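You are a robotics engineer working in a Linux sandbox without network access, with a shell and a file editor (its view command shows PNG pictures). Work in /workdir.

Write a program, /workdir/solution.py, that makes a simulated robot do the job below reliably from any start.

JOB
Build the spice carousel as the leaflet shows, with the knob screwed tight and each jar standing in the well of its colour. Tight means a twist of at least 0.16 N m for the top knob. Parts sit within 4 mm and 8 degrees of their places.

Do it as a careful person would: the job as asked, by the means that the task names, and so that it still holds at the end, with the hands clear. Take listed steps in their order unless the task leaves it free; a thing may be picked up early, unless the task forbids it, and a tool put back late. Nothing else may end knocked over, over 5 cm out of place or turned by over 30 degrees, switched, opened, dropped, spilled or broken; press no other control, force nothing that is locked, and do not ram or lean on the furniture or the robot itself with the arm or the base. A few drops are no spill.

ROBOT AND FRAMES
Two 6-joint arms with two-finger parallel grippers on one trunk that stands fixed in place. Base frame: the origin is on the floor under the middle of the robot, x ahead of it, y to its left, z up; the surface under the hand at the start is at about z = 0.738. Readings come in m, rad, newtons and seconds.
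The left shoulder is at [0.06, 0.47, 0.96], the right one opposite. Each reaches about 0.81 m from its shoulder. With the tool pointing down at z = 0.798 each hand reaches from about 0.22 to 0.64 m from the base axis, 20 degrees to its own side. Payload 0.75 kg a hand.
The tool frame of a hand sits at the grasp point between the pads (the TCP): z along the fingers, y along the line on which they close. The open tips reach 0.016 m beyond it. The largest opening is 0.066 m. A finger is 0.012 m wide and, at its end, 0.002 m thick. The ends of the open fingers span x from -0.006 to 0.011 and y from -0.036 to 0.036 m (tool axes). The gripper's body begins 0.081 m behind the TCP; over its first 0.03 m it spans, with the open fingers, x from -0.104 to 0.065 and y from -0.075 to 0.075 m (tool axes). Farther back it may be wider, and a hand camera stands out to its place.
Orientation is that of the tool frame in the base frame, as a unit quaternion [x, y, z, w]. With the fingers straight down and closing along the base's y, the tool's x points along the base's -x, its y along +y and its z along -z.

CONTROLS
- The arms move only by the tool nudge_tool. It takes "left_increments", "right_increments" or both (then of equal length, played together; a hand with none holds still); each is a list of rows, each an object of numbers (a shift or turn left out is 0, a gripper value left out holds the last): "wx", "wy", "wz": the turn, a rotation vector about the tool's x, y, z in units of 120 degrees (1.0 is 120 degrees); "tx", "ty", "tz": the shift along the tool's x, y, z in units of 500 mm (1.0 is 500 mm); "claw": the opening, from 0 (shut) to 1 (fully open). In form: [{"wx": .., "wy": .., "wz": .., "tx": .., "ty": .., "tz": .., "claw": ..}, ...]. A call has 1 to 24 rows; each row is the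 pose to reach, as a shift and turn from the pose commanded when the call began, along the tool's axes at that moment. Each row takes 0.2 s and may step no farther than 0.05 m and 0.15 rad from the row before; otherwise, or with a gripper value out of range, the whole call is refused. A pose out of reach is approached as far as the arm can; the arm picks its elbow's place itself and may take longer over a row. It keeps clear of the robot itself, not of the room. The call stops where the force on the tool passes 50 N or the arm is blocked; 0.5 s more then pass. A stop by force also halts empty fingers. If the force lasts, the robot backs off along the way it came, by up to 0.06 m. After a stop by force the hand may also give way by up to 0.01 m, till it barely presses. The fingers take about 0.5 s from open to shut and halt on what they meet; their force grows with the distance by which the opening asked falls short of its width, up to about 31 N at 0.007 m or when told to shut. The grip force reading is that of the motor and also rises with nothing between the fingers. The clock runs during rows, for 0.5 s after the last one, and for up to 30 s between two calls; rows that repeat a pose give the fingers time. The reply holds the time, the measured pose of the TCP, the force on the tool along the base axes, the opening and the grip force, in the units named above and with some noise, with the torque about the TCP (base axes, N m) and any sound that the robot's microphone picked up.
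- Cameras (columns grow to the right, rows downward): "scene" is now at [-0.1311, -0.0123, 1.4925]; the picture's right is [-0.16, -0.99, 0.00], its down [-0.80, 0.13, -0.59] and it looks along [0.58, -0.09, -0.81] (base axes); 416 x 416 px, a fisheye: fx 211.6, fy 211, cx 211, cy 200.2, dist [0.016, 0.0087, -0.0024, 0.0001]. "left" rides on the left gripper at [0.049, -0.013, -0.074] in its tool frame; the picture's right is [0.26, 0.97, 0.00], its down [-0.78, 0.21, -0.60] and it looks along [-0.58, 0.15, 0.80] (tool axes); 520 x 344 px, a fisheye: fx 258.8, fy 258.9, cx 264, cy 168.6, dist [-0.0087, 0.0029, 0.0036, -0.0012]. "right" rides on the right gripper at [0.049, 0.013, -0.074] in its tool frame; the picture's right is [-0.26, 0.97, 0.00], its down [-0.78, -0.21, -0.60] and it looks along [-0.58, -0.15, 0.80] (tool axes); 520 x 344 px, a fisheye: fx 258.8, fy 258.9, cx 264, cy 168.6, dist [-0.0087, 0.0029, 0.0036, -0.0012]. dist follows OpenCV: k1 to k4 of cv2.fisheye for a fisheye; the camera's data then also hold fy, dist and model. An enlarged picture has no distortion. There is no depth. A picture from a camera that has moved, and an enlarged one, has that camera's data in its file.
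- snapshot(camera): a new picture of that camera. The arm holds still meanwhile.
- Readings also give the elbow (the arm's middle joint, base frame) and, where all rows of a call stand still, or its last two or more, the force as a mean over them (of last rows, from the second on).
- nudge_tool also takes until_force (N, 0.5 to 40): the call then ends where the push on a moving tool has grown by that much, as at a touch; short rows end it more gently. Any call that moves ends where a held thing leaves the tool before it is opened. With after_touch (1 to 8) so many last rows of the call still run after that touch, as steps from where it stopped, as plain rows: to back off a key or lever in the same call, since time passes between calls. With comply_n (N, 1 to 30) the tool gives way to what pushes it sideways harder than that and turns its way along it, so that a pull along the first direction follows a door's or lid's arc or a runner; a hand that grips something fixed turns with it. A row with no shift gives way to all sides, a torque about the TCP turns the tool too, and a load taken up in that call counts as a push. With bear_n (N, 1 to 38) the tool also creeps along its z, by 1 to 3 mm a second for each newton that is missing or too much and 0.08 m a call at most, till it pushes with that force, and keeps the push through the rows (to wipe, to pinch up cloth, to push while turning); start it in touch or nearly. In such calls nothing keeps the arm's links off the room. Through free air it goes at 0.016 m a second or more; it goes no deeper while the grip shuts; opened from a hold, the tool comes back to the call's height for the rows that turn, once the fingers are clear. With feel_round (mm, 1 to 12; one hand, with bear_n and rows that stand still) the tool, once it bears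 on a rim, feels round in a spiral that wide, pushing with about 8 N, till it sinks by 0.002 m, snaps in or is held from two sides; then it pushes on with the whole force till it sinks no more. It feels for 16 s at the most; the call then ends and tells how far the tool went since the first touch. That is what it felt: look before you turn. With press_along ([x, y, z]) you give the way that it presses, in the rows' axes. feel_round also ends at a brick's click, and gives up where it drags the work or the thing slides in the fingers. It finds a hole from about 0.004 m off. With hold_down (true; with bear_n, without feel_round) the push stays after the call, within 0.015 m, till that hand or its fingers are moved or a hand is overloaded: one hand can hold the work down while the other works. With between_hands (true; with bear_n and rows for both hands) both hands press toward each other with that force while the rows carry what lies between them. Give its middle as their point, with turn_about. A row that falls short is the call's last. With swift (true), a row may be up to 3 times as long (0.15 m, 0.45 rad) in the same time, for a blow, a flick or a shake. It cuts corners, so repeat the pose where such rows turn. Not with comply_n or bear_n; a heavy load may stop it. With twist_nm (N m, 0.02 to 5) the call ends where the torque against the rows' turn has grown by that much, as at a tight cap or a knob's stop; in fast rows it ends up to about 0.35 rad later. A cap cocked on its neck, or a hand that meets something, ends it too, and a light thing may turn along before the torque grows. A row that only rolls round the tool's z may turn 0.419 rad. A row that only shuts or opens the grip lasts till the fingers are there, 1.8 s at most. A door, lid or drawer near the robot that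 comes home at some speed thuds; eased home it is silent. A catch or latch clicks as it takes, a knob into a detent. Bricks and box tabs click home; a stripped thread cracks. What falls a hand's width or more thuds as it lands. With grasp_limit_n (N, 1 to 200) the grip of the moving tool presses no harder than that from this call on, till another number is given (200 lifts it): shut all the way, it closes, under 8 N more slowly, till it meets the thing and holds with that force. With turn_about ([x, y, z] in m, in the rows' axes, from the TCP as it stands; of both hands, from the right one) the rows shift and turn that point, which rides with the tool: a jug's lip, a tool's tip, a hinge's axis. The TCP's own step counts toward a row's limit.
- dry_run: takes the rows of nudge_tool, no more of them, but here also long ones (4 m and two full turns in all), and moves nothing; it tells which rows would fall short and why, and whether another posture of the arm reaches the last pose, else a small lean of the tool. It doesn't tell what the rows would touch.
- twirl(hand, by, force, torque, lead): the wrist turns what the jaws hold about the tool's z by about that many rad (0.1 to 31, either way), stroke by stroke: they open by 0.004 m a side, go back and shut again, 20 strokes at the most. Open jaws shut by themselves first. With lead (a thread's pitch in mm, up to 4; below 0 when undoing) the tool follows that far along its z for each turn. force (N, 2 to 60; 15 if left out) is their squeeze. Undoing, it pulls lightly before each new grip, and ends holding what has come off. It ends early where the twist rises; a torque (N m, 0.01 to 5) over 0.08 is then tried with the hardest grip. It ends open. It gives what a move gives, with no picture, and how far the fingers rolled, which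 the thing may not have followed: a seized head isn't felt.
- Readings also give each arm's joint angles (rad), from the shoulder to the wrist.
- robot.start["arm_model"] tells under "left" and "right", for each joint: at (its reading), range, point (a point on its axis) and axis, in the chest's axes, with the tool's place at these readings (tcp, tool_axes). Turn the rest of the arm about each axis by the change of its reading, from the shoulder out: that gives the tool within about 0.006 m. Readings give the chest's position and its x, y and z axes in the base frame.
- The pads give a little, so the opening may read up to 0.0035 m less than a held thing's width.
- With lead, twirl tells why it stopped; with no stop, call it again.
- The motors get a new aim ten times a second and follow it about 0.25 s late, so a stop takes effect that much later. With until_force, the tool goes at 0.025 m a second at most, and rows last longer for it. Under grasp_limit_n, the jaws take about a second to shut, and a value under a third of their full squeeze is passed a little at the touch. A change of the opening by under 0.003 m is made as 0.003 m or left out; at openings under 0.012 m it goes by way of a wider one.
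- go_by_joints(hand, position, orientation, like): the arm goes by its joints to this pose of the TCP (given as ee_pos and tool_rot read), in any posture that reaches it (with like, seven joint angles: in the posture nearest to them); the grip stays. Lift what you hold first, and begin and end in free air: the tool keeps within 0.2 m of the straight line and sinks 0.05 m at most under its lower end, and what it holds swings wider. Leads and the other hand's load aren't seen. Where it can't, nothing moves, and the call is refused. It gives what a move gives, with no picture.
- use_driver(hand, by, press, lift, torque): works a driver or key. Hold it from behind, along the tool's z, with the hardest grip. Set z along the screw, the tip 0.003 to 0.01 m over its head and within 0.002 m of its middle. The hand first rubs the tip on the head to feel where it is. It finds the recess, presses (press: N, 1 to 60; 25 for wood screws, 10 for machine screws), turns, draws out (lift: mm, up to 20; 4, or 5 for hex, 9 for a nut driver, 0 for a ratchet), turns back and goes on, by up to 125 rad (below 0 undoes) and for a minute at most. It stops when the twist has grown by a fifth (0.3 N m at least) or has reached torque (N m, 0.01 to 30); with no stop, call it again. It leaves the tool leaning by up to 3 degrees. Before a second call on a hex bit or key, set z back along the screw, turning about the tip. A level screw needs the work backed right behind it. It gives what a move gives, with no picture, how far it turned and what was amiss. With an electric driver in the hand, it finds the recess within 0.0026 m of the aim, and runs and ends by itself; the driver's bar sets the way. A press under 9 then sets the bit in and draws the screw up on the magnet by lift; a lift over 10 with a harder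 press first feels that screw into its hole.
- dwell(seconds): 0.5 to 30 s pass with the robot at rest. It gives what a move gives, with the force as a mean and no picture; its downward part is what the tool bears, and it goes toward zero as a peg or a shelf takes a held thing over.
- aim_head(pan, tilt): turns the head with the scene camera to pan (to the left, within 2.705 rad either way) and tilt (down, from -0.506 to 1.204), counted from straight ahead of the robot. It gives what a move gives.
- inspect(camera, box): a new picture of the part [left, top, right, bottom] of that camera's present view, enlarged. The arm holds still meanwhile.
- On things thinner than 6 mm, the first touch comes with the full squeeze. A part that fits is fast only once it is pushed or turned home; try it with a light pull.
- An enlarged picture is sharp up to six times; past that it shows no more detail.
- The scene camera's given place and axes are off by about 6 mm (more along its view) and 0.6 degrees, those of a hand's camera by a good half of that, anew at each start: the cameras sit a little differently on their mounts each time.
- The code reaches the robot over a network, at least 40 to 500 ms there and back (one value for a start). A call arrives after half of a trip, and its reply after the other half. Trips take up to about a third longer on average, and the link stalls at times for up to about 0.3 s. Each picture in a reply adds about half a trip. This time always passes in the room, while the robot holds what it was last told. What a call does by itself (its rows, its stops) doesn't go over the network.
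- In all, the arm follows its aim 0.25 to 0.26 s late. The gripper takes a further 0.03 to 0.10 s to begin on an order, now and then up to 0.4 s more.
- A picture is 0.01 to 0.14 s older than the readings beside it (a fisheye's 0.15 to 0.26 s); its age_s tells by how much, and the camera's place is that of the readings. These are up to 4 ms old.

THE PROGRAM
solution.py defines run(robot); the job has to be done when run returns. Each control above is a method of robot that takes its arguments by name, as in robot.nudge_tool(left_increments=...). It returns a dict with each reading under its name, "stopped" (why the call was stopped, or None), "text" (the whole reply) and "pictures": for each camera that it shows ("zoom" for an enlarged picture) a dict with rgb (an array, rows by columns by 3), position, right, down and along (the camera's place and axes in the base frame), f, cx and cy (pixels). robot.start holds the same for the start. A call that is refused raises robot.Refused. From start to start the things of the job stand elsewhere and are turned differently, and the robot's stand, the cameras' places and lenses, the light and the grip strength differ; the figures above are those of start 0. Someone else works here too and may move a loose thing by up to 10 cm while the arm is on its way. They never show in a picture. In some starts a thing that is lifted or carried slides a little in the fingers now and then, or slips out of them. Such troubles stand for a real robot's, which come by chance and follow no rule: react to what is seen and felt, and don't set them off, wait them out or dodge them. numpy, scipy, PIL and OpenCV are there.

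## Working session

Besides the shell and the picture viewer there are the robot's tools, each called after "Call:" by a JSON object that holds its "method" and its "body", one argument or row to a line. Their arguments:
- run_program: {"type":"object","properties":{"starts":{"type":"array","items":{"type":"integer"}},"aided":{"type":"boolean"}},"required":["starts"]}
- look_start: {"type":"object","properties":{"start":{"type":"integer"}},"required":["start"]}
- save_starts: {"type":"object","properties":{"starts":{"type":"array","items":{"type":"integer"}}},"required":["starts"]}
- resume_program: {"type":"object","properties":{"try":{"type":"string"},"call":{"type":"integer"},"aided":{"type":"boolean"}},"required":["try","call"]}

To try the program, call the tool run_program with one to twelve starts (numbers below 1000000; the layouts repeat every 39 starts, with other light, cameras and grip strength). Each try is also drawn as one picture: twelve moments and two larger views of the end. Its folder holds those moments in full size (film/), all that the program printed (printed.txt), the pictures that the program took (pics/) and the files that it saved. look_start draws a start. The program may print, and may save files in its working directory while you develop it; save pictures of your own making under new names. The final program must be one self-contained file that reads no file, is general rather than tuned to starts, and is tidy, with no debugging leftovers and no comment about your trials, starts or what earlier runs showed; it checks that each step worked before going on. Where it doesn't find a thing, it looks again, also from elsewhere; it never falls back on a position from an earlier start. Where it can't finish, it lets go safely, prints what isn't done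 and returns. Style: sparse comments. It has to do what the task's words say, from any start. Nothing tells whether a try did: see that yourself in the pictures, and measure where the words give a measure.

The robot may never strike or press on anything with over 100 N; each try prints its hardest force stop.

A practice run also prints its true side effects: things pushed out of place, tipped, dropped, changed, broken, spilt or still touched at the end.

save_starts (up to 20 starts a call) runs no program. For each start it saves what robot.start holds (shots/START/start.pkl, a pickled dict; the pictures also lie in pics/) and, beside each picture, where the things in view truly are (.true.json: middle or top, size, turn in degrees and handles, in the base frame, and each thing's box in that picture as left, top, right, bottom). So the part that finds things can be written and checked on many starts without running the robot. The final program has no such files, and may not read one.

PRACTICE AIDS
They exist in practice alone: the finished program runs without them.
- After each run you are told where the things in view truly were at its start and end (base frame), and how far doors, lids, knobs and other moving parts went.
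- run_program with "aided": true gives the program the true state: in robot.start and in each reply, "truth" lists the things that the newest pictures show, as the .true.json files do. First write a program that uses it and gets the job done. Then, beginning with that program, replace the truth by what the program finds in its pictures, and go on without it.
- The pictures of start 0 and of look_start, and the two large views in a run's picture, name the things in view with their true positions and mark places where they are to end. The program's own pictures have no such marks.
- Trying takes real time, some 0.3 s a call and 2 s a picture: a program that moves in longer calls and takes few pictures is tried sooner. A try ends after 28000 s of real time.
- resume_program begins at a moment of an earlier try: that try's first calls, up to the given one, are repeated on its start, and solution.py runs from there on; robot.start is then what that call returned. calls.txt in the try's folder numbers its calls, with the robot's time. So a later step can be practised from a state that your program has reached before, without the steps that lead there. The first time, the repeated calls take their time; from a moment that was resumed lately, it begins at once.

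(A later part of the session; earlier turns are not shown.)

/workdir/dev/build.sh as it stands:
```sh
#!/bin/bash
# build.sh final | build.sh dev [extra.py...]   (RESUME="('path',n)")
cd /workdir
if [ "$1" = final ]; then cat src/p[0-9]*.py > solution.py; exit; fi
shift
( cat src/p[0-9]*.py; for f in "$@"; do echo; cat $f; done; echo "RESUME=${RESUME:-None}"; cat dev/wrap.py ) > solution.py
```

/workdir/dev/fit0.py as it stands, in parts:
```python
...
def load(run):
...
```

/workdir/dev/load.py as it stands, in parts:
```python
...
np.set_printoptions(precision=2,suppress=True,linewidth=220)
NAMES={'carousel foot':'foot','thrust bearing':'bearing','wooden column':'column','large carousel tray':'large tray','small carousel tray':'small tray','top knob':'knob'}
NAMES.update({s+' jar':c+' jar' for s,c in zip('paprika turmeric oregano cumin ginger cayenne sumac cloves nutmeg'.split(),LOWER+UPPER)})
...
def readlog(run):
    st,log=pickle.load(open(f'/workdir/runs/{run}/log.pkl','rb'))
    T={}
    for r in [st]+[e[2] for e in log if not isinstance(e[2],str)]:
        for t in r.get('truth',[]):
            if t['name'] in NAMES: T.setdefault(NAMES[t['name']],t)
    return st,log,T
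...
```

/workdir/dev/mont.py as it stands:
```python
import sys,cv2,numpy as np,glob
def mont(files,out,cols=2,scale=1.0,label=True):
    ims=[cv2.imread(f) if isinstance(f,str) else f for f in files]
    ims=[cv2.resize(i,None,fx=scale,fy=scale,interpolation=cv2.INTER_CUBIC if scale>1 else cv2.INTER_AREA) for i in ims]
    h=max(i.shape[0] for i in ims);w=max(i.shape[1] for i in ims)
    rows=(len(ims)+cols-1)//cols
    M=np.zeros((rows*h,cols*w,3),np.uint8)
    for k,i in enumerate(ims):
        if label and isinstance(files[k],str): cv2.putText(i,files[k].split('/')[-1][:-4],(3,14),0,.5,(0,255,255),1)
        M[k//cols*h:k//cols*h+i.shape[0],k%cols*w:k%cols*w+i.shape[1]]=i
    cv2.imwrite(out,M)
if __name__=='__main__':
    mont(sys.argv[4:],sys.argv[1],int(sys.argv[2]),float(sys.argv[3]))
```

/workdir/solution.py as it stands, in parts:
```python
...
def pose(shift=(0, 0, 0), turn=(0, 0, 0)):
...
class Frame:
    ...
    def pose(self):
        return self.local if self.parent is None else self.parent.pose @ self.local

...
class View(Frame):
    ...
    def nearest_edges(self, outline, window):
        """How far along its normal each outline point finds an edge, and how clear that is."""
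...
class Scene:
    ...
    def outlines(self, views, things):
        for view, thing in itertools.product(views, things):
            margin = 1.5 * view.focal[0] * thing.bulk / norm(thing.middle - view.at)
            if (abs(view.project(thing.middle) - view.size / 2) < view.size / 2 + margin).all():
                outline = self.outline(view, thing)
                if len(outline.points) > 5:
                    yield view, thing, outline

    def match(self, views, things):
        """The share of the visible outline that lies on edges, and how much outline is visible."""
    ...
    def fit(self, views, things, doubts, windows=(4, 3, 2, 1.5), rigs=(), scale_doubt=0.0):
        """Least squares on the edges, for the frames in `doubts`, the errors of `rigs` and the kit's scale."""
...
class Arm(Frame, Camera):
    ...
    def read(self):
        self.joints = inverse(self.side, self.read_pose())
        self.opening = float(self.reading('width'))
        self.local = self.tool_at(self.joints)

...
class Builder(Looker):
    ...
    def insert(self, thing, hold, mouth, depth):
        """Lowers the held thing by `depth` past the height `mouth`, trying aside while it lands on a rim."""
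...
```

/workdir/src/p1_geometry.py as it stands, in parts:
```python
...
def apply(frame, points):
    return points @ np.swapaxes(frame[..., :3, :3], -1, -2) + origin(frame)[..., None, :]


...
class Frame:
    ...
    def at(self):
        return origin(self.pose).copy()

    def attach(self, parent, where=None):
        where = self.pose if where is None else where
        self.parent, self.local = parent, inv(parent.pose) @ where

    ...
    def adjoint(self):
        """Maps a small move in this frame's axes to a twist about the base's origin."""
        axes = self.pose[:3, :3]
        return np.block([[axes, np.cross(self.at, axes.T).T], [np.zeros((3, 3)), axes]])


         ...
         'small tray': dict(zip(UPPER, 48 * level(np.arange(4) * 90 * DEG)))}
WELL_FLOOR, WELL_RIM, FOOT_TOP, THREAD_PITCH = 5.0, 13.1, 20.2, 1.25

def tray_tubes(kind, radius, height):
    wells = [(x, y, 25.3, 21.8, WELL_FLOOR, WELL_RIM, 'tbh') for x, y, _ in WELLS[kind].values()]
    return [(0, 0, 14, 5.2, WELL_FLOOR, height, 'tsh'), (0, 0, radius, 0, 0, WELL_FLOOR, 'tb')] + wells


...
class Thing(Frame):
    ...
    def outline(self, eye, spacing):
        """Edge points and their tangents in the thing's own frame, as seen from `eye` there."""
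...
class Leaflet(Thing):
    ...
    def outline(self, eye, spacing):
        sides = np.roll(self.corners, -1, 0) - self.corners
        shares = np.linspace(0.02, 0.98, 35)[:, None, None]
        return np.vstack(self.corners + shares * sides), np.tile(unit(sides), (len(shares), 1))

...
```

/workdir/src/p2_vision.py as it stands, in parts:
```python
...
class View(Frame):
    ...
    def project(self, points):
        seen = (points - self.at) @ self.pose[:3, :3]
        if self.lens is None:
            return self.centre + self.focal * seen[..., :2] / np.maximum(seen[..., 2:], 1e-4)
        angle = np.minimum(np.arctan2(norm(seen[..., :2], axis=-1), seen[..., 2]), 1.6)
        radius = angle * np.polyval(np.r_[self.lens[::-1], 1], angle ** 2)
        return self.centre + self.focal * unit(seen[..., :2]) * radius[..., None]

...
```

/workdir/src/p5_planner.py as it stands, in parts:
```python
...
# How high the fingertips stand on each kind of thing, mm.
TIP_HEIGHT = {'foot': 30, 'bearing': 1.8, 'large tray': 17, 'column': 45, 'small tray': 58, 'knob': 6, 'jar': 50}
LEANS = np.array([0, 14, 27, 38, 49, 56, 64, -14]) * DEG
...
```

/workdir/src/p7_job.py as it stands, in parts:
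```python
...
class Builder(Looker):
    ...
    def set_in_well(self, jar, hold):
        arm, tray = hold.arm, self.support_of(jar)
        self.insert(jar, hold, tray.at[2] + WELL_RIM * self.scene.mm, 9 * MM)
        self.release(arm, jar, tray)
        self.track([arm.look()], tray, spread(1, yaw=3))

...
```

View /workdir/dev/m.png

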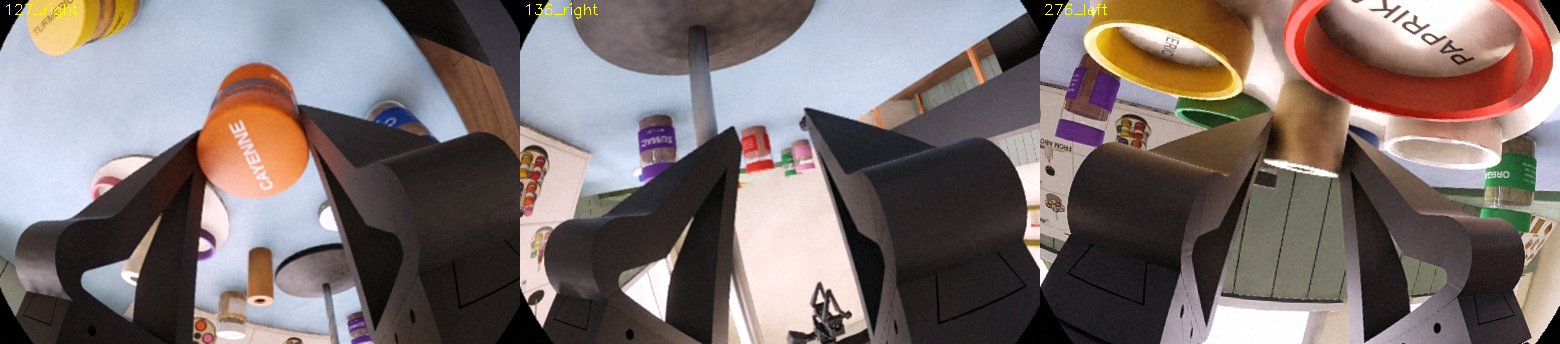

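```bash
cd /workdir && cat > dev/moves.py <<'E'
exec(open('/workdir/dev/load.py').read())
for run in sys.argv[1:]:
    st,log=pickle.load(open(f'/workdir/runs/{run}/log.pkl','rb'));T={};R=dict(st)
    for i,(n,k,r) in enumerate(log,1):
        if isinstance(r,str): continue
        P=dict(R);R.update(r)
        for t in r.get('truth',[]):
            c=np.array(t['centre']);o=T.get(t['name'],c);T[t['name']]=c
            d=lambda R,c:min(norm(R[h+'_ee_pos']-c) for h in('left','right'))
            if norm(c-o)>.008 and d(P,o)>.105: print(run,i,n,len(list(k.values())[0]) if n=='nudge_tool' else '',t['name'],o,c,'moved %.3f'%norm(c-o),'hand before %.3f after %.3f / %.3f'%(d(P,o),d(R,o),d(R,c)),R['clock'])
E
python3 dev/moves.py 024_start3 027_start1 024_start0 024_start2 027_start0 012_start1
cat > dev/replay.py <<'E'
# replay a run offline up to a call; exec this, then B=replay(run,upto)
import pickle,sys,numpy as np
sys.path.insert(0,'/workdir/dev')
from mont import mont
class _Stop(BaseException): pass
def replay(run,upto=10**6,hook=None):
    import os
    src=open(f'/workdir/runs/{run}/solution.py').read();G={'__name__':'sol'};os.chdir('/tmp');exec(compile(src,'sol','exec'),G)
    old=pickle.load(open(f'/workdir/runs/{run}/log.pkl','rb'))
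    class R:
        class Refused(Exception): pass
        def __getattr__(s,n):
            def f(**k): raise _Stop()
            return f
    G['REC']=G['_Rec'](R(),old,upto);G['HOOK']=hook
    try: G['_run'](G['REC'])
    except _Stop: pass
    except Exception as e: print(repr(e))
    os.chdir('/workdir')
    return G
import cv2
def draw(sc,v,things=None,z=1):
    im=cv2.resize(v.image,None,fx=z,fy=z,interpolation=cv2.INTER_CUBIC).clip(0,255).astype(np.uint8)[...,::-1].copy()
    for _,t,o in sc.outlines([v],things or sc.things):
        off,cl=v.nearest_edges(o,2)
        for p,g in zip(o.pixels,cl*(abs(off)<1.5)):
            x,y=np.round((p+.5)*z-.5).astype(int);im[y:y+1+(z>1),x:x+1+(z>1)]=(0,255,0) if g>.5 else (255,0,255)
    return im
E
cat > /tmp/a.py <<'E'
exec(open('/workdir/dev/replay.py').read())
G=replay('027_start0');B=G['B'];sc=B.scene;v=B.arms[0].wide;t=sc.parts['large tray']
a=draw(sc,v,[t],2.5)
b=t.pose;sc.fit([v],[t],{t:G['spread'](1.5,1.5,2,2)},(8,6,4,2));print((t.at-b[:3,3])*1e3,G['turn_of'](t.pose@np.linalg.inv(b))*57,sc.match([v],[t]))
mont([a[:470],draw(sc,v,[t],2.5)[:470]],'dev/m.png',1)
E
python3 /tmp/a.py
```

```text
024_start3 41 nudge_tool 21 carousel foot [ 0.48 -0.06  0.84] [ 0.5  -0.14  0.84] moved 0.079 hand before 0.199 after 0.389 / 0.467 95.7
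024_start3 76 nudge_tool 21 carousel foot [ 0.5  -0.14  0.84] [ 0.51 -0.15  0.84] moved 0.012 hand before 0.232 after 0.192 / 0.183 188.7
027_start1 38 nudge_tool 24 carousel foot [0.43 0.02 0.85] [ 0.45 -0.06  0.85] moved 0.077 hand before 0.311 after 0.176 / 0.207 88.2
027_start1 107 nudge_tool 22 carousel foot [ 0.45 -0.06  0.85] [ 0.47 -0.03  0.85] moved 0.041 hand before 0.250 after 0.025 / 0.031 247.9
Trouble('the large tray does not sit well in the hand')
[-2.14  0.63  1.15] [-0.02  0.19  1.34] (np.float64(0.43457627443622343), np.float64(0.550464807436919))
```

View /workdir/dev/m.png

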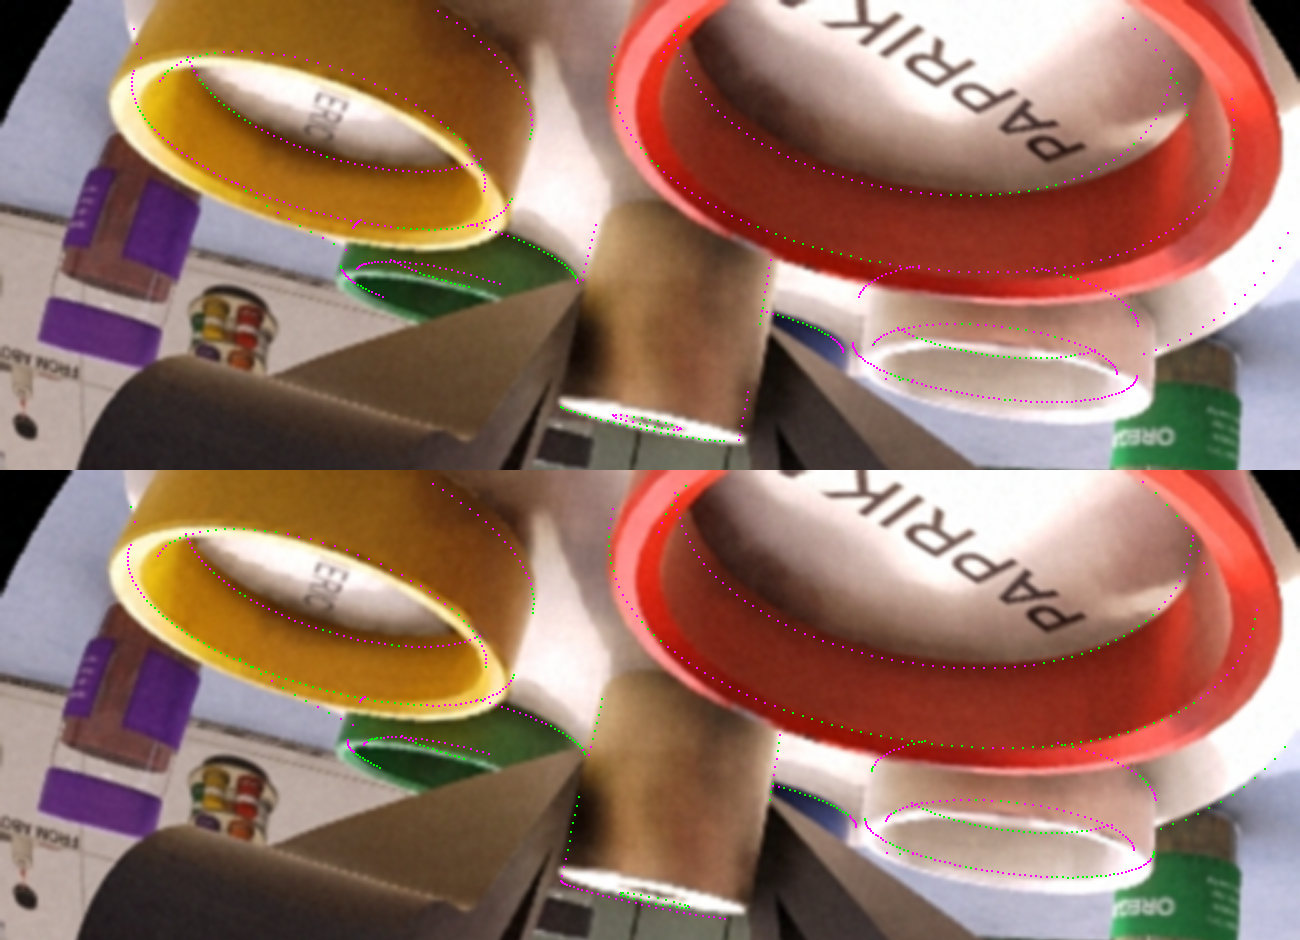

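```bash
cd /workdir && cat > /tmp/a.py <<'E'
exec(open('/workdir/dev/load.py').read())
for run,rg in (('012_start1',(36,39)),('027_start1',(34,40)),('024_start3',(36,42)),('024_start3',(72,78))):
    st,log=pickle.load(open(f'/workdir/runs/{run}/log.pkl','rb'))
    for i in range(*rg):
        n,k,r=log[i-1];t=[(t['centre'],t['tilt'],t['yaw']) for t in r.get('truth',[]) if t['name']=='carousel foot'];h='left' if i<50 else 'right'
        print(run,i,n,r.get('clock'),r.get(h+'_ee_pos'),r.get(h+'_wrist_force'),t,list(r['pictures']) if 'pictures' in r else '',[l for l in r['text'].split('\n') if 'sound' in l or 'heard' in l])
E
python3 /tmp/a.py
```

```text
012_start1 36 dwell 82.9 [0.4554, 0.3034, 0.9632] [-4.5, 2.8, -2.5] [([0.429, 0.017, 0.846], 0, -89.0)] [] []
012_start1 37 snapshot None None None [([0.429, 0.017, 0.846], 0, -89.0)] ['left'] []
012_start1 38 nudge_tool 88.8 [0.4488, 0.0614, 1.0145] [-8.0, 9.7, -3.9] [([0.429, 0.017, 0.846], 0, -89.0)] [] []
027_start1 34 nudge_tool 77.3 [0.4371, 0.3055, 0.9442] [-2.3, 1.6, -1.3] [([0.429, 0.017, 0.846], 0, -89.0)] [] []
027_start1 35 nudge_tool 80.9 [0.4551, 0.3042, 0.963] [-4.8, 3.3, -1.1] [([0.429, 0.017, 0.846], 0, -89.0)] [] []
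027_start1 36 dwell 82.3 [0.4551, 0.3042, 0.963] [-5.1, 3.0, -1.7] [([0.429, 0.017, 0.846], 0, -89.0)] [] []
027_start1 37 snapshot None None None [([0.429, 0.017, 0.846], 0, -89.0)] ['left'] []
027_start1 38 nudge_tool 88.2 [0.4485, 0.0613, 1.0155] [-7.9, 9.6, -3.9] [([0.447, -0.058, 0.846], 0, -88.0)] [] []
027_start1 39 nudge_tool 90.2 [0.4183, 0.0013, 1.0284] [-8.9, 11.6, -5.4] [([0.447, -0.058, 0.846], 0, -88.0)] [] []
024_start3 36 snapshot None None None [([0.48, -0.062, 0.836], 0, -109.0)] ['left'] []
024_start3 37 nudge_tool 87.1 [0.4492, 0.0601, 1.0029] [-7.1, 8.6, -3.4] [([0.48, -0.062, 0.836], 0, -109.0)] [] []
024_start3 38 nudge_tool 89.1 [0.4196, 0.0022, 1.014] [-8.4, 11.4, -4.1] [([0.48, -0.062, 0.836], 0, -109.0)] [] []
024_start3 39 dwell 90.5 [0.4196, 0.0022, 1.014] [-8.2, 12.0, -5.5] [([0.48, -0.062, 0.836], 0, -109.0)] [] []
024_start3 40 snapshot None None None [([0.48, -0.062, 0.836], 0, -109.0)] ['left'] []
024_start3 41 nudge_tool 95.7 [0.4484, 0.325, 0.8615] [7.9, -1.1, -2.2] [([0.501, -0.138, 0.836], 0, -115.0)] [] []
024_start3 72 nudge_tool 180.3 [0.4465, -0.0537, 0.9955] [-9.4, -12.2, -4.1] [([0.501, -0.138, 0.836], 0, -115.0)] [] []
024_start3 73 nudge_tool 182.1 [0.4195, -0.0035, 1.0062] [-10.9, -13.5, -5.6] [([0.501, -0.138, 0.836], 0, -115.0)] [] []
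024_start3 74 dwell 183.4 [0.4195, -0.0035, 1.0062] [-10.0, -12.8, -5.4] [([0.501, -0.138, 0.836], 0, -115.0)] [] []
024_start3 75 snapshot None None None [([0.501, -0.138, 0.836], 0, -115.0)] ['right'] []
024_start3 76 nudge_tool 188.7 [0.4518, -0.3223, 0.8586] [8.9, 0.6, -3.3] [([0.506, -0.149, 0.836], 0, -124.0)] [] []
024_start3 77 dwell 190.1 [0.4519, -0.3223, 0.8586] [9.4, 1.4, -4.1] [([0.506, -0.149, 0.836], 0, -124.0)] [] []
```

```bash
cd /workdir && python3 dev/moves.py 010_start1 $(cd runs; ls -d 011*) ; cat > dev/shape.py <<'E'
# shape fit: items=[(view,thing,pose)], make(p)->tubes ; free 6-dof per item
def shapefit(G,sc,items,make,p0,sig,wins=(10,8,6,4,3,2,2)):
    p=np.array(p0,float);pose=G['pose'];apply=G['apply'];inv=np.linalg.inv;items=[list(i) for i in items]
    def setp(t,p): t.shape=np.array([u[:6] for u in make(p)])*1e-3
    for w in wins:
        n=len(p)+6*len(items);N=np.diag(np.r_[1/np.array(sig)**2,np.tile([1/.003**2]*3+[1/.03**2]*3,len(items))]);g=np.zeros(n);g[:len(p)]=-(p-p0)/np.array(sig)**2;ms=[]
        for i,(v,t,P) in enumerate(items):
            t.attach(sc.table,P);setp(t,p);o=sc.outline(v,t);ms.append(sc.match([v],[t])[0])
            ww=max(2,min(w,w*.1/np.linalg.norm(t.middle-v.at)*v.focal[0]/259))
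            off,cl=v.nearest_edges(o,ww);eye=apply(inv(P),v.at[None])[0];sp=max(3*np.linalg.norm(t.middle-v.at)/v.focal[0],1.2e-3)
            a=apply(P,t.outline(eye,sp)[0]);idx=G['cKDTree'](a).query(o.points)[1]
            pull=((v.project(o.points+1e-6*np.eye(3)[:,None])-o.pixels)*o.normals).sum(2).T/1e-6
            J=np.zeros((len(off),n))
            for k in range(len(p)):
                q=p.copy();q[k]+=1e-6;setp(t,q);J[:,k]=((apply(P,t.outline(eye,sp)[0])-a)[idx]*pull).sum(1)/1e-6
            J[:,len(p)+6*i:len(p)+6*i+6]=np.c_[pull,np.cross(o.points,pull)]@t.adjoint()
            W=cl/(1+(off/(.5*ww))**2)/(1+(.2e-3*np.linalg.norm(pull,axis=1))**2);N+=J.T*W@J;g+=J.T@(W*off)
        s=np.linalg.solve(N,g);p+=s[:len(p)]
        for i,it in enumerate(items): it[2]=it[2]@pose(*s[len(p)+6*i:][:6].reshape(2,3))
    print(p.round(2),np.round(ms,2))
    for v,t,P in items: setp(t,p)
    return items
E
cat > /tmp/a.py <<'E'
exec(open('/workdir/dev/replay.py').read());exec(open('/workdir/dev/shape.py').read())
I=[]
G=replay('027_start0',hook=lambda s,v,f:f.name=='large tray' and I.append((v[0],f,f.pose)));B=G['B'];sc=B.scene
def make(p):
    R,ro,ri,fl,rim,hr,hh,hi=p
    return [(0,0,hr,hi,fl,hh),(0,0,85.5,0,0,fl)]+[(R*np.cos(a),R*np.sin(a),ro,ri,fl,rim) for a in np.arange(5)*2*np.pi/5]
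for p0 in ([56,25.3,21.8,5,13.1,14,34.1,5.2],[57.5,25.5,22.5,5,14.5,14,34.1,5.2]):
  it=shapefit(G,sc,I,make,p0,[2,1,1,.1,2,1,1,1],(10,10,8,8,6,6,4,3,2,2))
v,t,P=it[-1];t.attach(sc.table,P)
mont([draw(sc,v,[t],2.5)[:470]],'dev/m.png',1)
E
python3 /tmp/a.py
```

```text
Trouble('the large tray does not sit well in the hand')
[55.18 23.98 22.52  4.98 17.21 13.96 34.31  4.91] [0.74 0.76 0.61]
[55.86 25.29 22.1   4.99 16.63 13.89 33.96  4.95] [0.79 0.82 0.8 ]
```

View /workdir/dev/m.png

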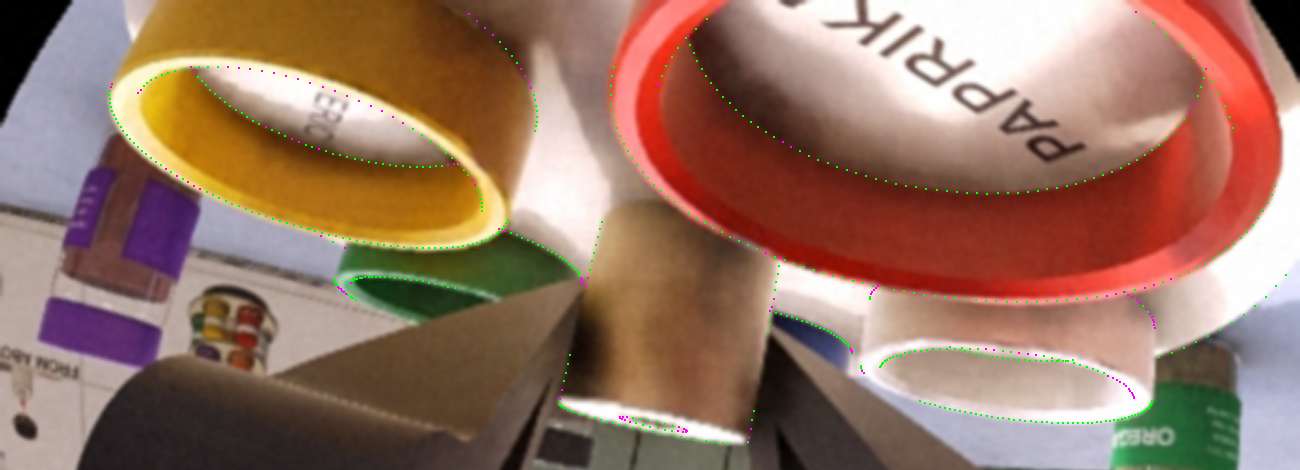

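```bash
cd /workdir && sed -i 's/= 5.0, 13.1, 20.2/= 5.0, 16.8, 20.2/; s/25.3, 21.8, WELL_FLOOR/25.3, 22.1, WELL_FLOOR/' src/p1_geometry.py && sed -i "s/'large tray': 17/'large tray': 20/" src/p5_planner.py && sed -i 's/WELL_RIM \* self.scene.mm, 9 \* MM/WELL_RIM * self.scene.mm, 13 * MM/' src/p7_job.py && dev/build.sh dev dev/trace.py
```

```text
(no output)
```

Call:
{"method": "run_program", "body": {
  "starts": [1,0],
  "aided": true
}}

```text
start 1: the program ran to its end; ended at 619 s after 307 calls; force stops 1, the hardest at 62 N; side effects: oregano jar is still touched; picture: runs/028_start1/film.png
truly, at the start (base frame, m): carousel foot middle [0.429, 0.017, 0.846], turned -89.0 degrees; thrust bearing middle [0.356, -0.128, 0.749], turned -5.0 degrees; wooden column middle [0.454, -0.15, 0.774], turned 131.0 degrees; paprika jar middle [0.427, 0.228, 0.776], turned 166.0 degrees; turmeric jar middle [0.301, -0.367, 0.776], turned 144.0 degrees; oregano jar middle [0.332, 0.442, 0.776], turned -11.0 degrees; cumin jar middle [0.269, -0.161, 0.776], turned 26.0 degrees; ginger jar middle [0.566, -0.121, 0.776], turned 147.0 degrees; large carousel tray middle [0.601, 0.416, 0.76], turned -118.0 degrees; cayenne jar middle [0.315, 0.009, 0.776], turned -104.0 degrees; sumac jar middle [0.538, 0.126, 0.776], turned -13.0 degrees; cloves jar middle [0.564, 0.231, 0.776], turned 66.0 degrees; nutmeg jar middle [0.322, 0.373, 0.776], turned -107.0 degrees; small carousel tray middle [0.463, -0.267, 0.781], turned 83.0 degrees; top knob middle [0.347, 0.21, 0.754], turned -124.0 degrees; leaflet middle [0.746, -0.028, 0.877], turned -91.0 degrees
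truly, at the end (base frame, m): carousel foot middle [0.327, -0.001, 0.846], turned -79.0 degrees; wooden column middle [0.454, -0.15, 0.774], turned 131.0 degrees; paprika jar middle [0.332, 0.052, 0.809], turned 147.0 degrees; turmeric jar middle [0.279, 0.019, 0.809], turned 84.0 degrees; oregano jar middle [0.342, 0.442, 0.777], turned -10.0 degrees; cumin jar middle [0.269, -0.161, 0.776], turned 26.0 degrees; ginger jar middle [0.566, -0.121, 0.776], turned 147.0 degrees; large carousel tray middle [0.328, -0.001, 0.788], turned 176.0 degrees; cayenne jar middle [0.3, -0.256, 0.776], turned -124.0 degrees; sumac jar middle [0.538, 0.126, 0.776], turned -13.0 degrees; cloves jar middle [0.564, 0.231, 0.776], turned 66.0 degrees; nutmeg jar middle [0.322, 0.373, 0.776], turned -107.0 degrees; small carousel tray middle [0.463, -0.267, 0.781], turned 83.0 degrees; top knob middle [0.347, 0.21, 0.754], turned -124.0 degrees
[('build', 1472), ('bring', 1464), ('take', 1319), ('grip', 1310), ('slide', 941), ('_follow2', 1518), ('follow', 929), ('send', 911), ('act', 898)] Trouble('the left arm stopped: stopped in row 3 (left hand): the force on the tool passed its limit at 62 N (the readings are from after the stop); the commanded pose is now the measured one')
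calls 307 cpu 34

start 0: the program ran to its end; ended at 300 s after 127 calls; force stops 0; side effects: carousel foot is still touched; picture: runs/028_start0/film.png
truly, at the start (base frame, m): carousel foot middle [0.467, -0.098, 0.85], turned -1.0 degrees; thrust bearing middle [0.664, -0.144, 0.743], turned -122.0 degrees; wooden column middle [0.458, -0.339, 0.77], turned 70.0 degrees; paprika jar middle [0.287, 0.285, 0.773], turned -64.0 degrees; turmeric jar middle [0.366, -0.416, 0.773], turned -15.0 degrees; oregano jar middle [0.454, 0.275, 0.773], turned 34.0 degrees; cumin jar middle [0.438, -0.263, 0.773], turned 155.0 degrees; ginger jar middle [0.325, -0.12, 0.773], turned 64.0 degrees; large carousel tray middle [0.471, 0.108, 0.756], turned -84.0 degrees; cayenne jar middle [0.518, -0.293, 0.773], turned -88.0 degrees; sumac jar middle [0.59, -0.031, 0.773], turned 81.0 degrees; cloves jar middle [0.299, -0.026, 0.773], turned 138.0 degrees; nutmeg jar middle [0.308, 0.138, 0.773], turned -50.0 degrees; small carousel tray middle [0.536, -0.483, 0.778], turned 25.0 degrees; top knob middle [0.318, -0.233, 0.749], turned 163.0 degrees
truly, at the end (base frame, m): carousel foot middle [0.477, -0.19, 0.851], turned 0.0 degrees; thrust bearing middle [0.677, -0.137, 0.743], turned -104.0 degrees; wooden column middle [0.458, -0.339, 0.77], turned 70.0 degrees; paprika jar middle [0.287, 0.285, 0.773], turned -64.0 degrees; turmeric jar middle [0.366, -0.416, 0.773], turned -15.0 degrees; oregano jar middle [0.454, 0.275, 0.773], turned 34.0 degrees; cumin jar middle [0.435, -0.266, 0.773], turned 158.0 degrees; ginger jar middle [0.471, -0.099, 0.773], turned 57.0 degrees; large carousel tray middle [0.471, 0.108, 0.756], turned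 -84.0 degrees; cayenne jar middle [0.518, -0.293, 0.773], turned -88.0 degrees; sumac jar middle [0.59, -0.031, 0.773], turned 81.0 degrees; cloves jar middle [0.612, -0.178, 0.76], turned 93.0 degrees; nutmeg jar middle [0.308, 0.138, 0.773], turned -50.0 degrees; small carousel tray middle [0.536, -0.483, 0.778], turned 25.0 degrees; top knob middle [0.318, -0.233, 0.749], turned 163.0 degrees; leaflet middle [0.831, -0.128, 0.871], turned -91.0 degrees
solution.py:651: RuntimeWarning: invalid value encountered in divide
  scores[top:top + block, left:left + block] = total / (0.65 * hit[:, 2].sum(0) + 0.35 * len(hit))
[('build', 1470), ('place_foot', 1382)] AttributeError("'NoneType' object has no attribute 'blockers'")
calls 127 cpu 31
```

```bash
cd /workdir && python3 dev/moves.py 028_start0 028_start1; sed -n '/bring large/,$p' runs/028_start1/trace.txt | cut -c1-160 | sed 's/  */ /g'
```

```text
028_start0 38 nudge_tool 6 carousel foot [ 0.47 -0.1   0.85] [ 0.49 -0.15  0.85] moved 0.058 hand before 0.222 after 0.205 / 0.243 95.3
028_start0 39 dwell  carousel foot [ 0.49 -0.15  0.85] [ 0.5  -0.18  0.85] moved 0.032 hand before 0.243 after 0.243 / 0.268 96.9
028_start1 221 nudge_tool 4 thrust bearing [0.33 0.01 0.77] [0.33 0.01 0.77] moved 0.009 hand before 0.142 after 0.122 / 0.125 480.2
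179 bring large tray
179 grip large tray left lean 49 at [0.594, 0.414, 0.746] cost 0.7
183 track large tray in table by left ok m 0.68 sh 0.7 moved [-0.5 -0. 0. ] [-0. 0. 0.3] tilt 0.0 h 0.0 | truth d [-7.3 -2.1 1.7] tilt 0
186 track large tray in table by left ok m 0.74 sh 0.6 moved [0.1 0.1 0. ] [-0. 0. 0.] tilt 0.0 h 0.0 | truth d [-7.3 -2. 1.7] tilt 0
193 settle 6 [-2.8 1.2 -2.1]
194 shut 0.0255 30.9
197 track large tray in left by left ok m 0.79 sh 0.5 moved [-0.4 -0.4 0.3] [-0.1 0.3 -0.5] tilt 0.6 h 22.9 | truth d [-6.2 -1.5 1.6] tilt 1
197 thread_on large tray left lean 49 at [0.313, 0.011, 0.774] cost 1.5
201 track large tray in left by left ok m 0.76 sh 0.5 moved [ 0.4 0.3 -0.4] [-0.2 -0.3 -3. ] tilt 3.5 h 235.1 | truth d [-7. -1.5 2.7] tilt 4
201 track foot in table by left LOST m 0.00 sh 0.0 moved [0. 0. 0.] [-0. -0. -0.] tilt 0.0 h -0.0 | truth d [-10.8 -7. 1.3] tilt 0
205 settle 3 [-0.1 -0.3 0.5]
206 slide [ -2.4 1.2 -10. ] F [-6.2 5.5 9. ] h 205.1 | truth d [-6.4 -1.5 2.8] tilt 1
209 track large tray in left by left ok m 0.76 sh 0.5 moved [ 0.2 -0.1 -0.3] [ 0. -0.1 -0. ] tilt 2.2 h 221.0 | truth d [-6.5 -1.3 2.7] tilt 2
209 track foot in table by left LOST m 0.00 sh 0.0 moved [0. 0. 0.] [-0. -0. -0.] tilt 0.0 h -0.0 | truth d [-10.8 -7. 1.3] tilt 0
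216 settle 6 [-1.8 -2.7 2.7]
217 slide [-4.4 1.4 1.6] F [-0.4 2.1 2.9] h 193.5 | truth d [-6.4 -1.5 2.1] tilt 1
217 work_down left large tray
218 slide [-2.5 1.8 2.1] F [0.8 1.7 3.3] 0.0 h 173.3 | truth d [-6.9 -1.4 2. ] tilt 1
219 slide [-4.8 4. 1.5] F [1.4 1.7 2.8] 0.0 h 153.8 | truth d [-7.5 -1.6 2.4] tilt 2
220 slide [-6. 4.2 2.1] F [2.3 2.4 4.1] 0.0 h 133.6 | truth d [-7.3 -1.8 2.3] tilt 2
221 slide [-7.8 6.3 1.8] F [2.3 0.3 2.7] 0.0 h 113.8 | truth d [-7.5 -2. 2.5] tilt 2
222 slide [-8.4 6.7 2.6] F [ 3.1 -0.5 2.3] 0.0 h 93.2 | truth d [-7.9 -1.5 2.8] tilt 1
223 slide [-9.5 8.6 3.2] F [3.5 1.1 2.7] 0.0 h 72.0 | truth d [-7.9 -1.5 2.6] tilt 1
224 slide [-9.4 10.7 0.9] F [ 2.6 -1.2 2.4] 0.0 h 53.0 | truth d [-8. -1.6 1.7] tilt 1
225 slide [-7.2 13.8 1.7] F [-3.9 5.7 2.7] 0.0 h 33.3 | truth d [-7.2 -1.8 1.9] tilt 1
226 slide [-7.1 16.4 -5.6] F [ 3.3 -1. 8.7] 0.0 h 31.7 | truth d [-7.2 -1.5 2.3] tilt 1
227 slide [-5.1 11.3 -1.3] F [ 7.3 -2.7 2. ] 4.0 h 31.3 | truth d [-7.4 -2.2 2. ] tilt 1
228 slide [-2.9 11.3 1.4] F [ 6.6 -4.1 3.3] 8.0 h 29.5 | truth d [-7.6 -2.2 2.2] tilt 1
229 slide [-2.6 11.7 -0.4] F [ 6.7 -3.6 9.5] 12.0 h 28.0 | truth d [-7.9 -1.6 1.7] tilt 0
231 track large tray in left by left ok m 0.74 sh 0.5 moved [-0.2 0.4 1.1] [ 1.2 -0. -4.7] tilt 0.5 h 29.1 | truth d [-8.1 -1.6 2.7] tilt 0
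235 track foot in table by left ok m 0.52 sh 1.0 moved [ 6.7 -12.9 0. ] [-0. -0. -0.] tilt 0.0 h 0.0 | truth d [-7.1 -0.9 1.3] tilt 0
235 bring red jar
235 grip red jar left lean 14 at [0.421, 0.227, 0.746] cost 0.2
239 track red jar in table by left ok m 0.88 sh 1.0 moved [ 0.4 -0.7 0. ] [ 0. -0. -0.] tilt 0.0 h 0.0 | truth d [-6.1 -1.6 1.3] tilt 0
242 track red jar in table by left ok m 0.91 sh 1.0 moved [ 0.1 -0.1 0. ] [-0. -0. -0.] tilt 0.0 h 0.0 | truth d [-5.9 -1.7 1.3] tilt 0
249 settle 6 [-2.4 1.4 -1.1]
250 shut 0.0378 30.8
253 track red jar in left by left ok m 0.79 sh 0.9 moved [-1.4 0.9 0.5] [-0.1 0.2 -0. ] tilt 0.8 h 27.0 | truth d [-6.8 -1.5 1.3] tilt 1
253 set_in_well red jar left lean 14 at [0.324, 0.05, 0.779] cost 0.1
256 track red jar in left by left ok m 0.89 sh 0.9 moved [-0.4 0.5 -0.3] [0.9 0.5 0. ] tilt 1.9 h 64.3 | truth d [-7.5 -1.9 1.6] tilt 2
256 track large tray in foot by left ok m 0.87 sh 0.4 moved [ 0.1 -1.3 0. ] [0. 0. 3.1] tilt 0.0 h 28.1 | truth d [-8. -2.2 1.8] tilt 0
263 settle 6 [-0.9 0.2 -1.1]
264 slide [-3. 0.8 -2. ] F [-0.8 2.6 7.2] h 32.7 | truth d [-7.4 -1.8 2.1] tilt 1
268 track large tray in foot by left ok m 0.76 sh 1.7 moved [-0.2 -0.2 0. ] [-0. -0. -4.4] tilt 0.0 h 28.1 | truth d [-7.2 -2.4 1.8] tilt 0
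268 bring yellow jar
268 grip yellow jar right lean 14 at [0.293, -0.367, 0.746] cost 0.5
273 track yellow jar in table by right ok m 0.99 sh 1.0 moved [-1.2 -1.4 0. ] [-0. 0. -0.] tilt 0.0 h 0.0 | truth d [-9.4 -1.4 1.3] tilt 0
276 track yellow jar in table by right ok m 0.98 sh 1.0 moved [-0.4 -0.3 0. ] [-0. 0. -0.] tilt 0.0 h 0.0 | truth d [-9.9 -1.6 1.3] tilt 0
277 settle 0 [ 0.1 -0.3 0.7]
278 shut 0.0378 30.8
281 track yellow jar in right by right ok m 0.94 sh 0.9 moved [-0.6 0.4 -0.7] [-0.7 0.3 0. ] tilt 0.9 h 23.0 | truth d [-9.4 -1.3 0.3] tilt 0
281 set_in_well yellow jar right lean 14 at [0.272, 0.018, 0.779] cost 0.1
286 track yellow jar in right by right ok m 0.86 sh 0.9 moved [ 0.1 0.2 -0.3] [ 0.1 -0.4 0. ] tilt 1.2 h 56.6 | truth d [-7.8 -1.8 0.9] tilt 1
286 track large tray in foot by right ok m 0.85 sh 1.0 moved [ 0. 0.4 -0. ] [0. 0. 0.2] tilt 0.0 h 28.1 | truth d [-7.1 -2. 1.8] tilt 0
292 settle 5 [ 0.2 -0.2 -0.2]
293 slide [ 0.1 1.1 -0.8] F [-3.3 -8.9 6.9] h 31.6 | truth d [-7. -1.2 0.9] tilt 1
297 track large tray in foot by right ok m 0.78 sh 2.6 moved [ 0.6 -0.2 -0. ] [0. 0. 1.5] tilt 0.0 h 28.1 | truth d [-7.5 -2.2 1.8] tilt 0
297 bring green jar
297 grip green jar left lean 0 at [0.327, 0.441, 0.746] cost 0.3
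303 track green jar in table by left ok m 0.90 sh 1.0 moved [0.3 0.5 0. ] [-0. 0. -0.] tilt 0.0 h 0.0 | truth d [-5. -0.6 1.3] tilt 0
306 track green jar in table by left ok m 0.87 sh 0.9 moved [2. 1. 0.] [-0. 0. -0.] tilt 0.0 h 0.0 | truth d [-6. -0.6 1.3] tilt 1
307 TROUBLE the left arm stopped: stopped in row 3 (left hand): the force on the tool passed its limit at 62 N (the readings are from after the stop); the co
```

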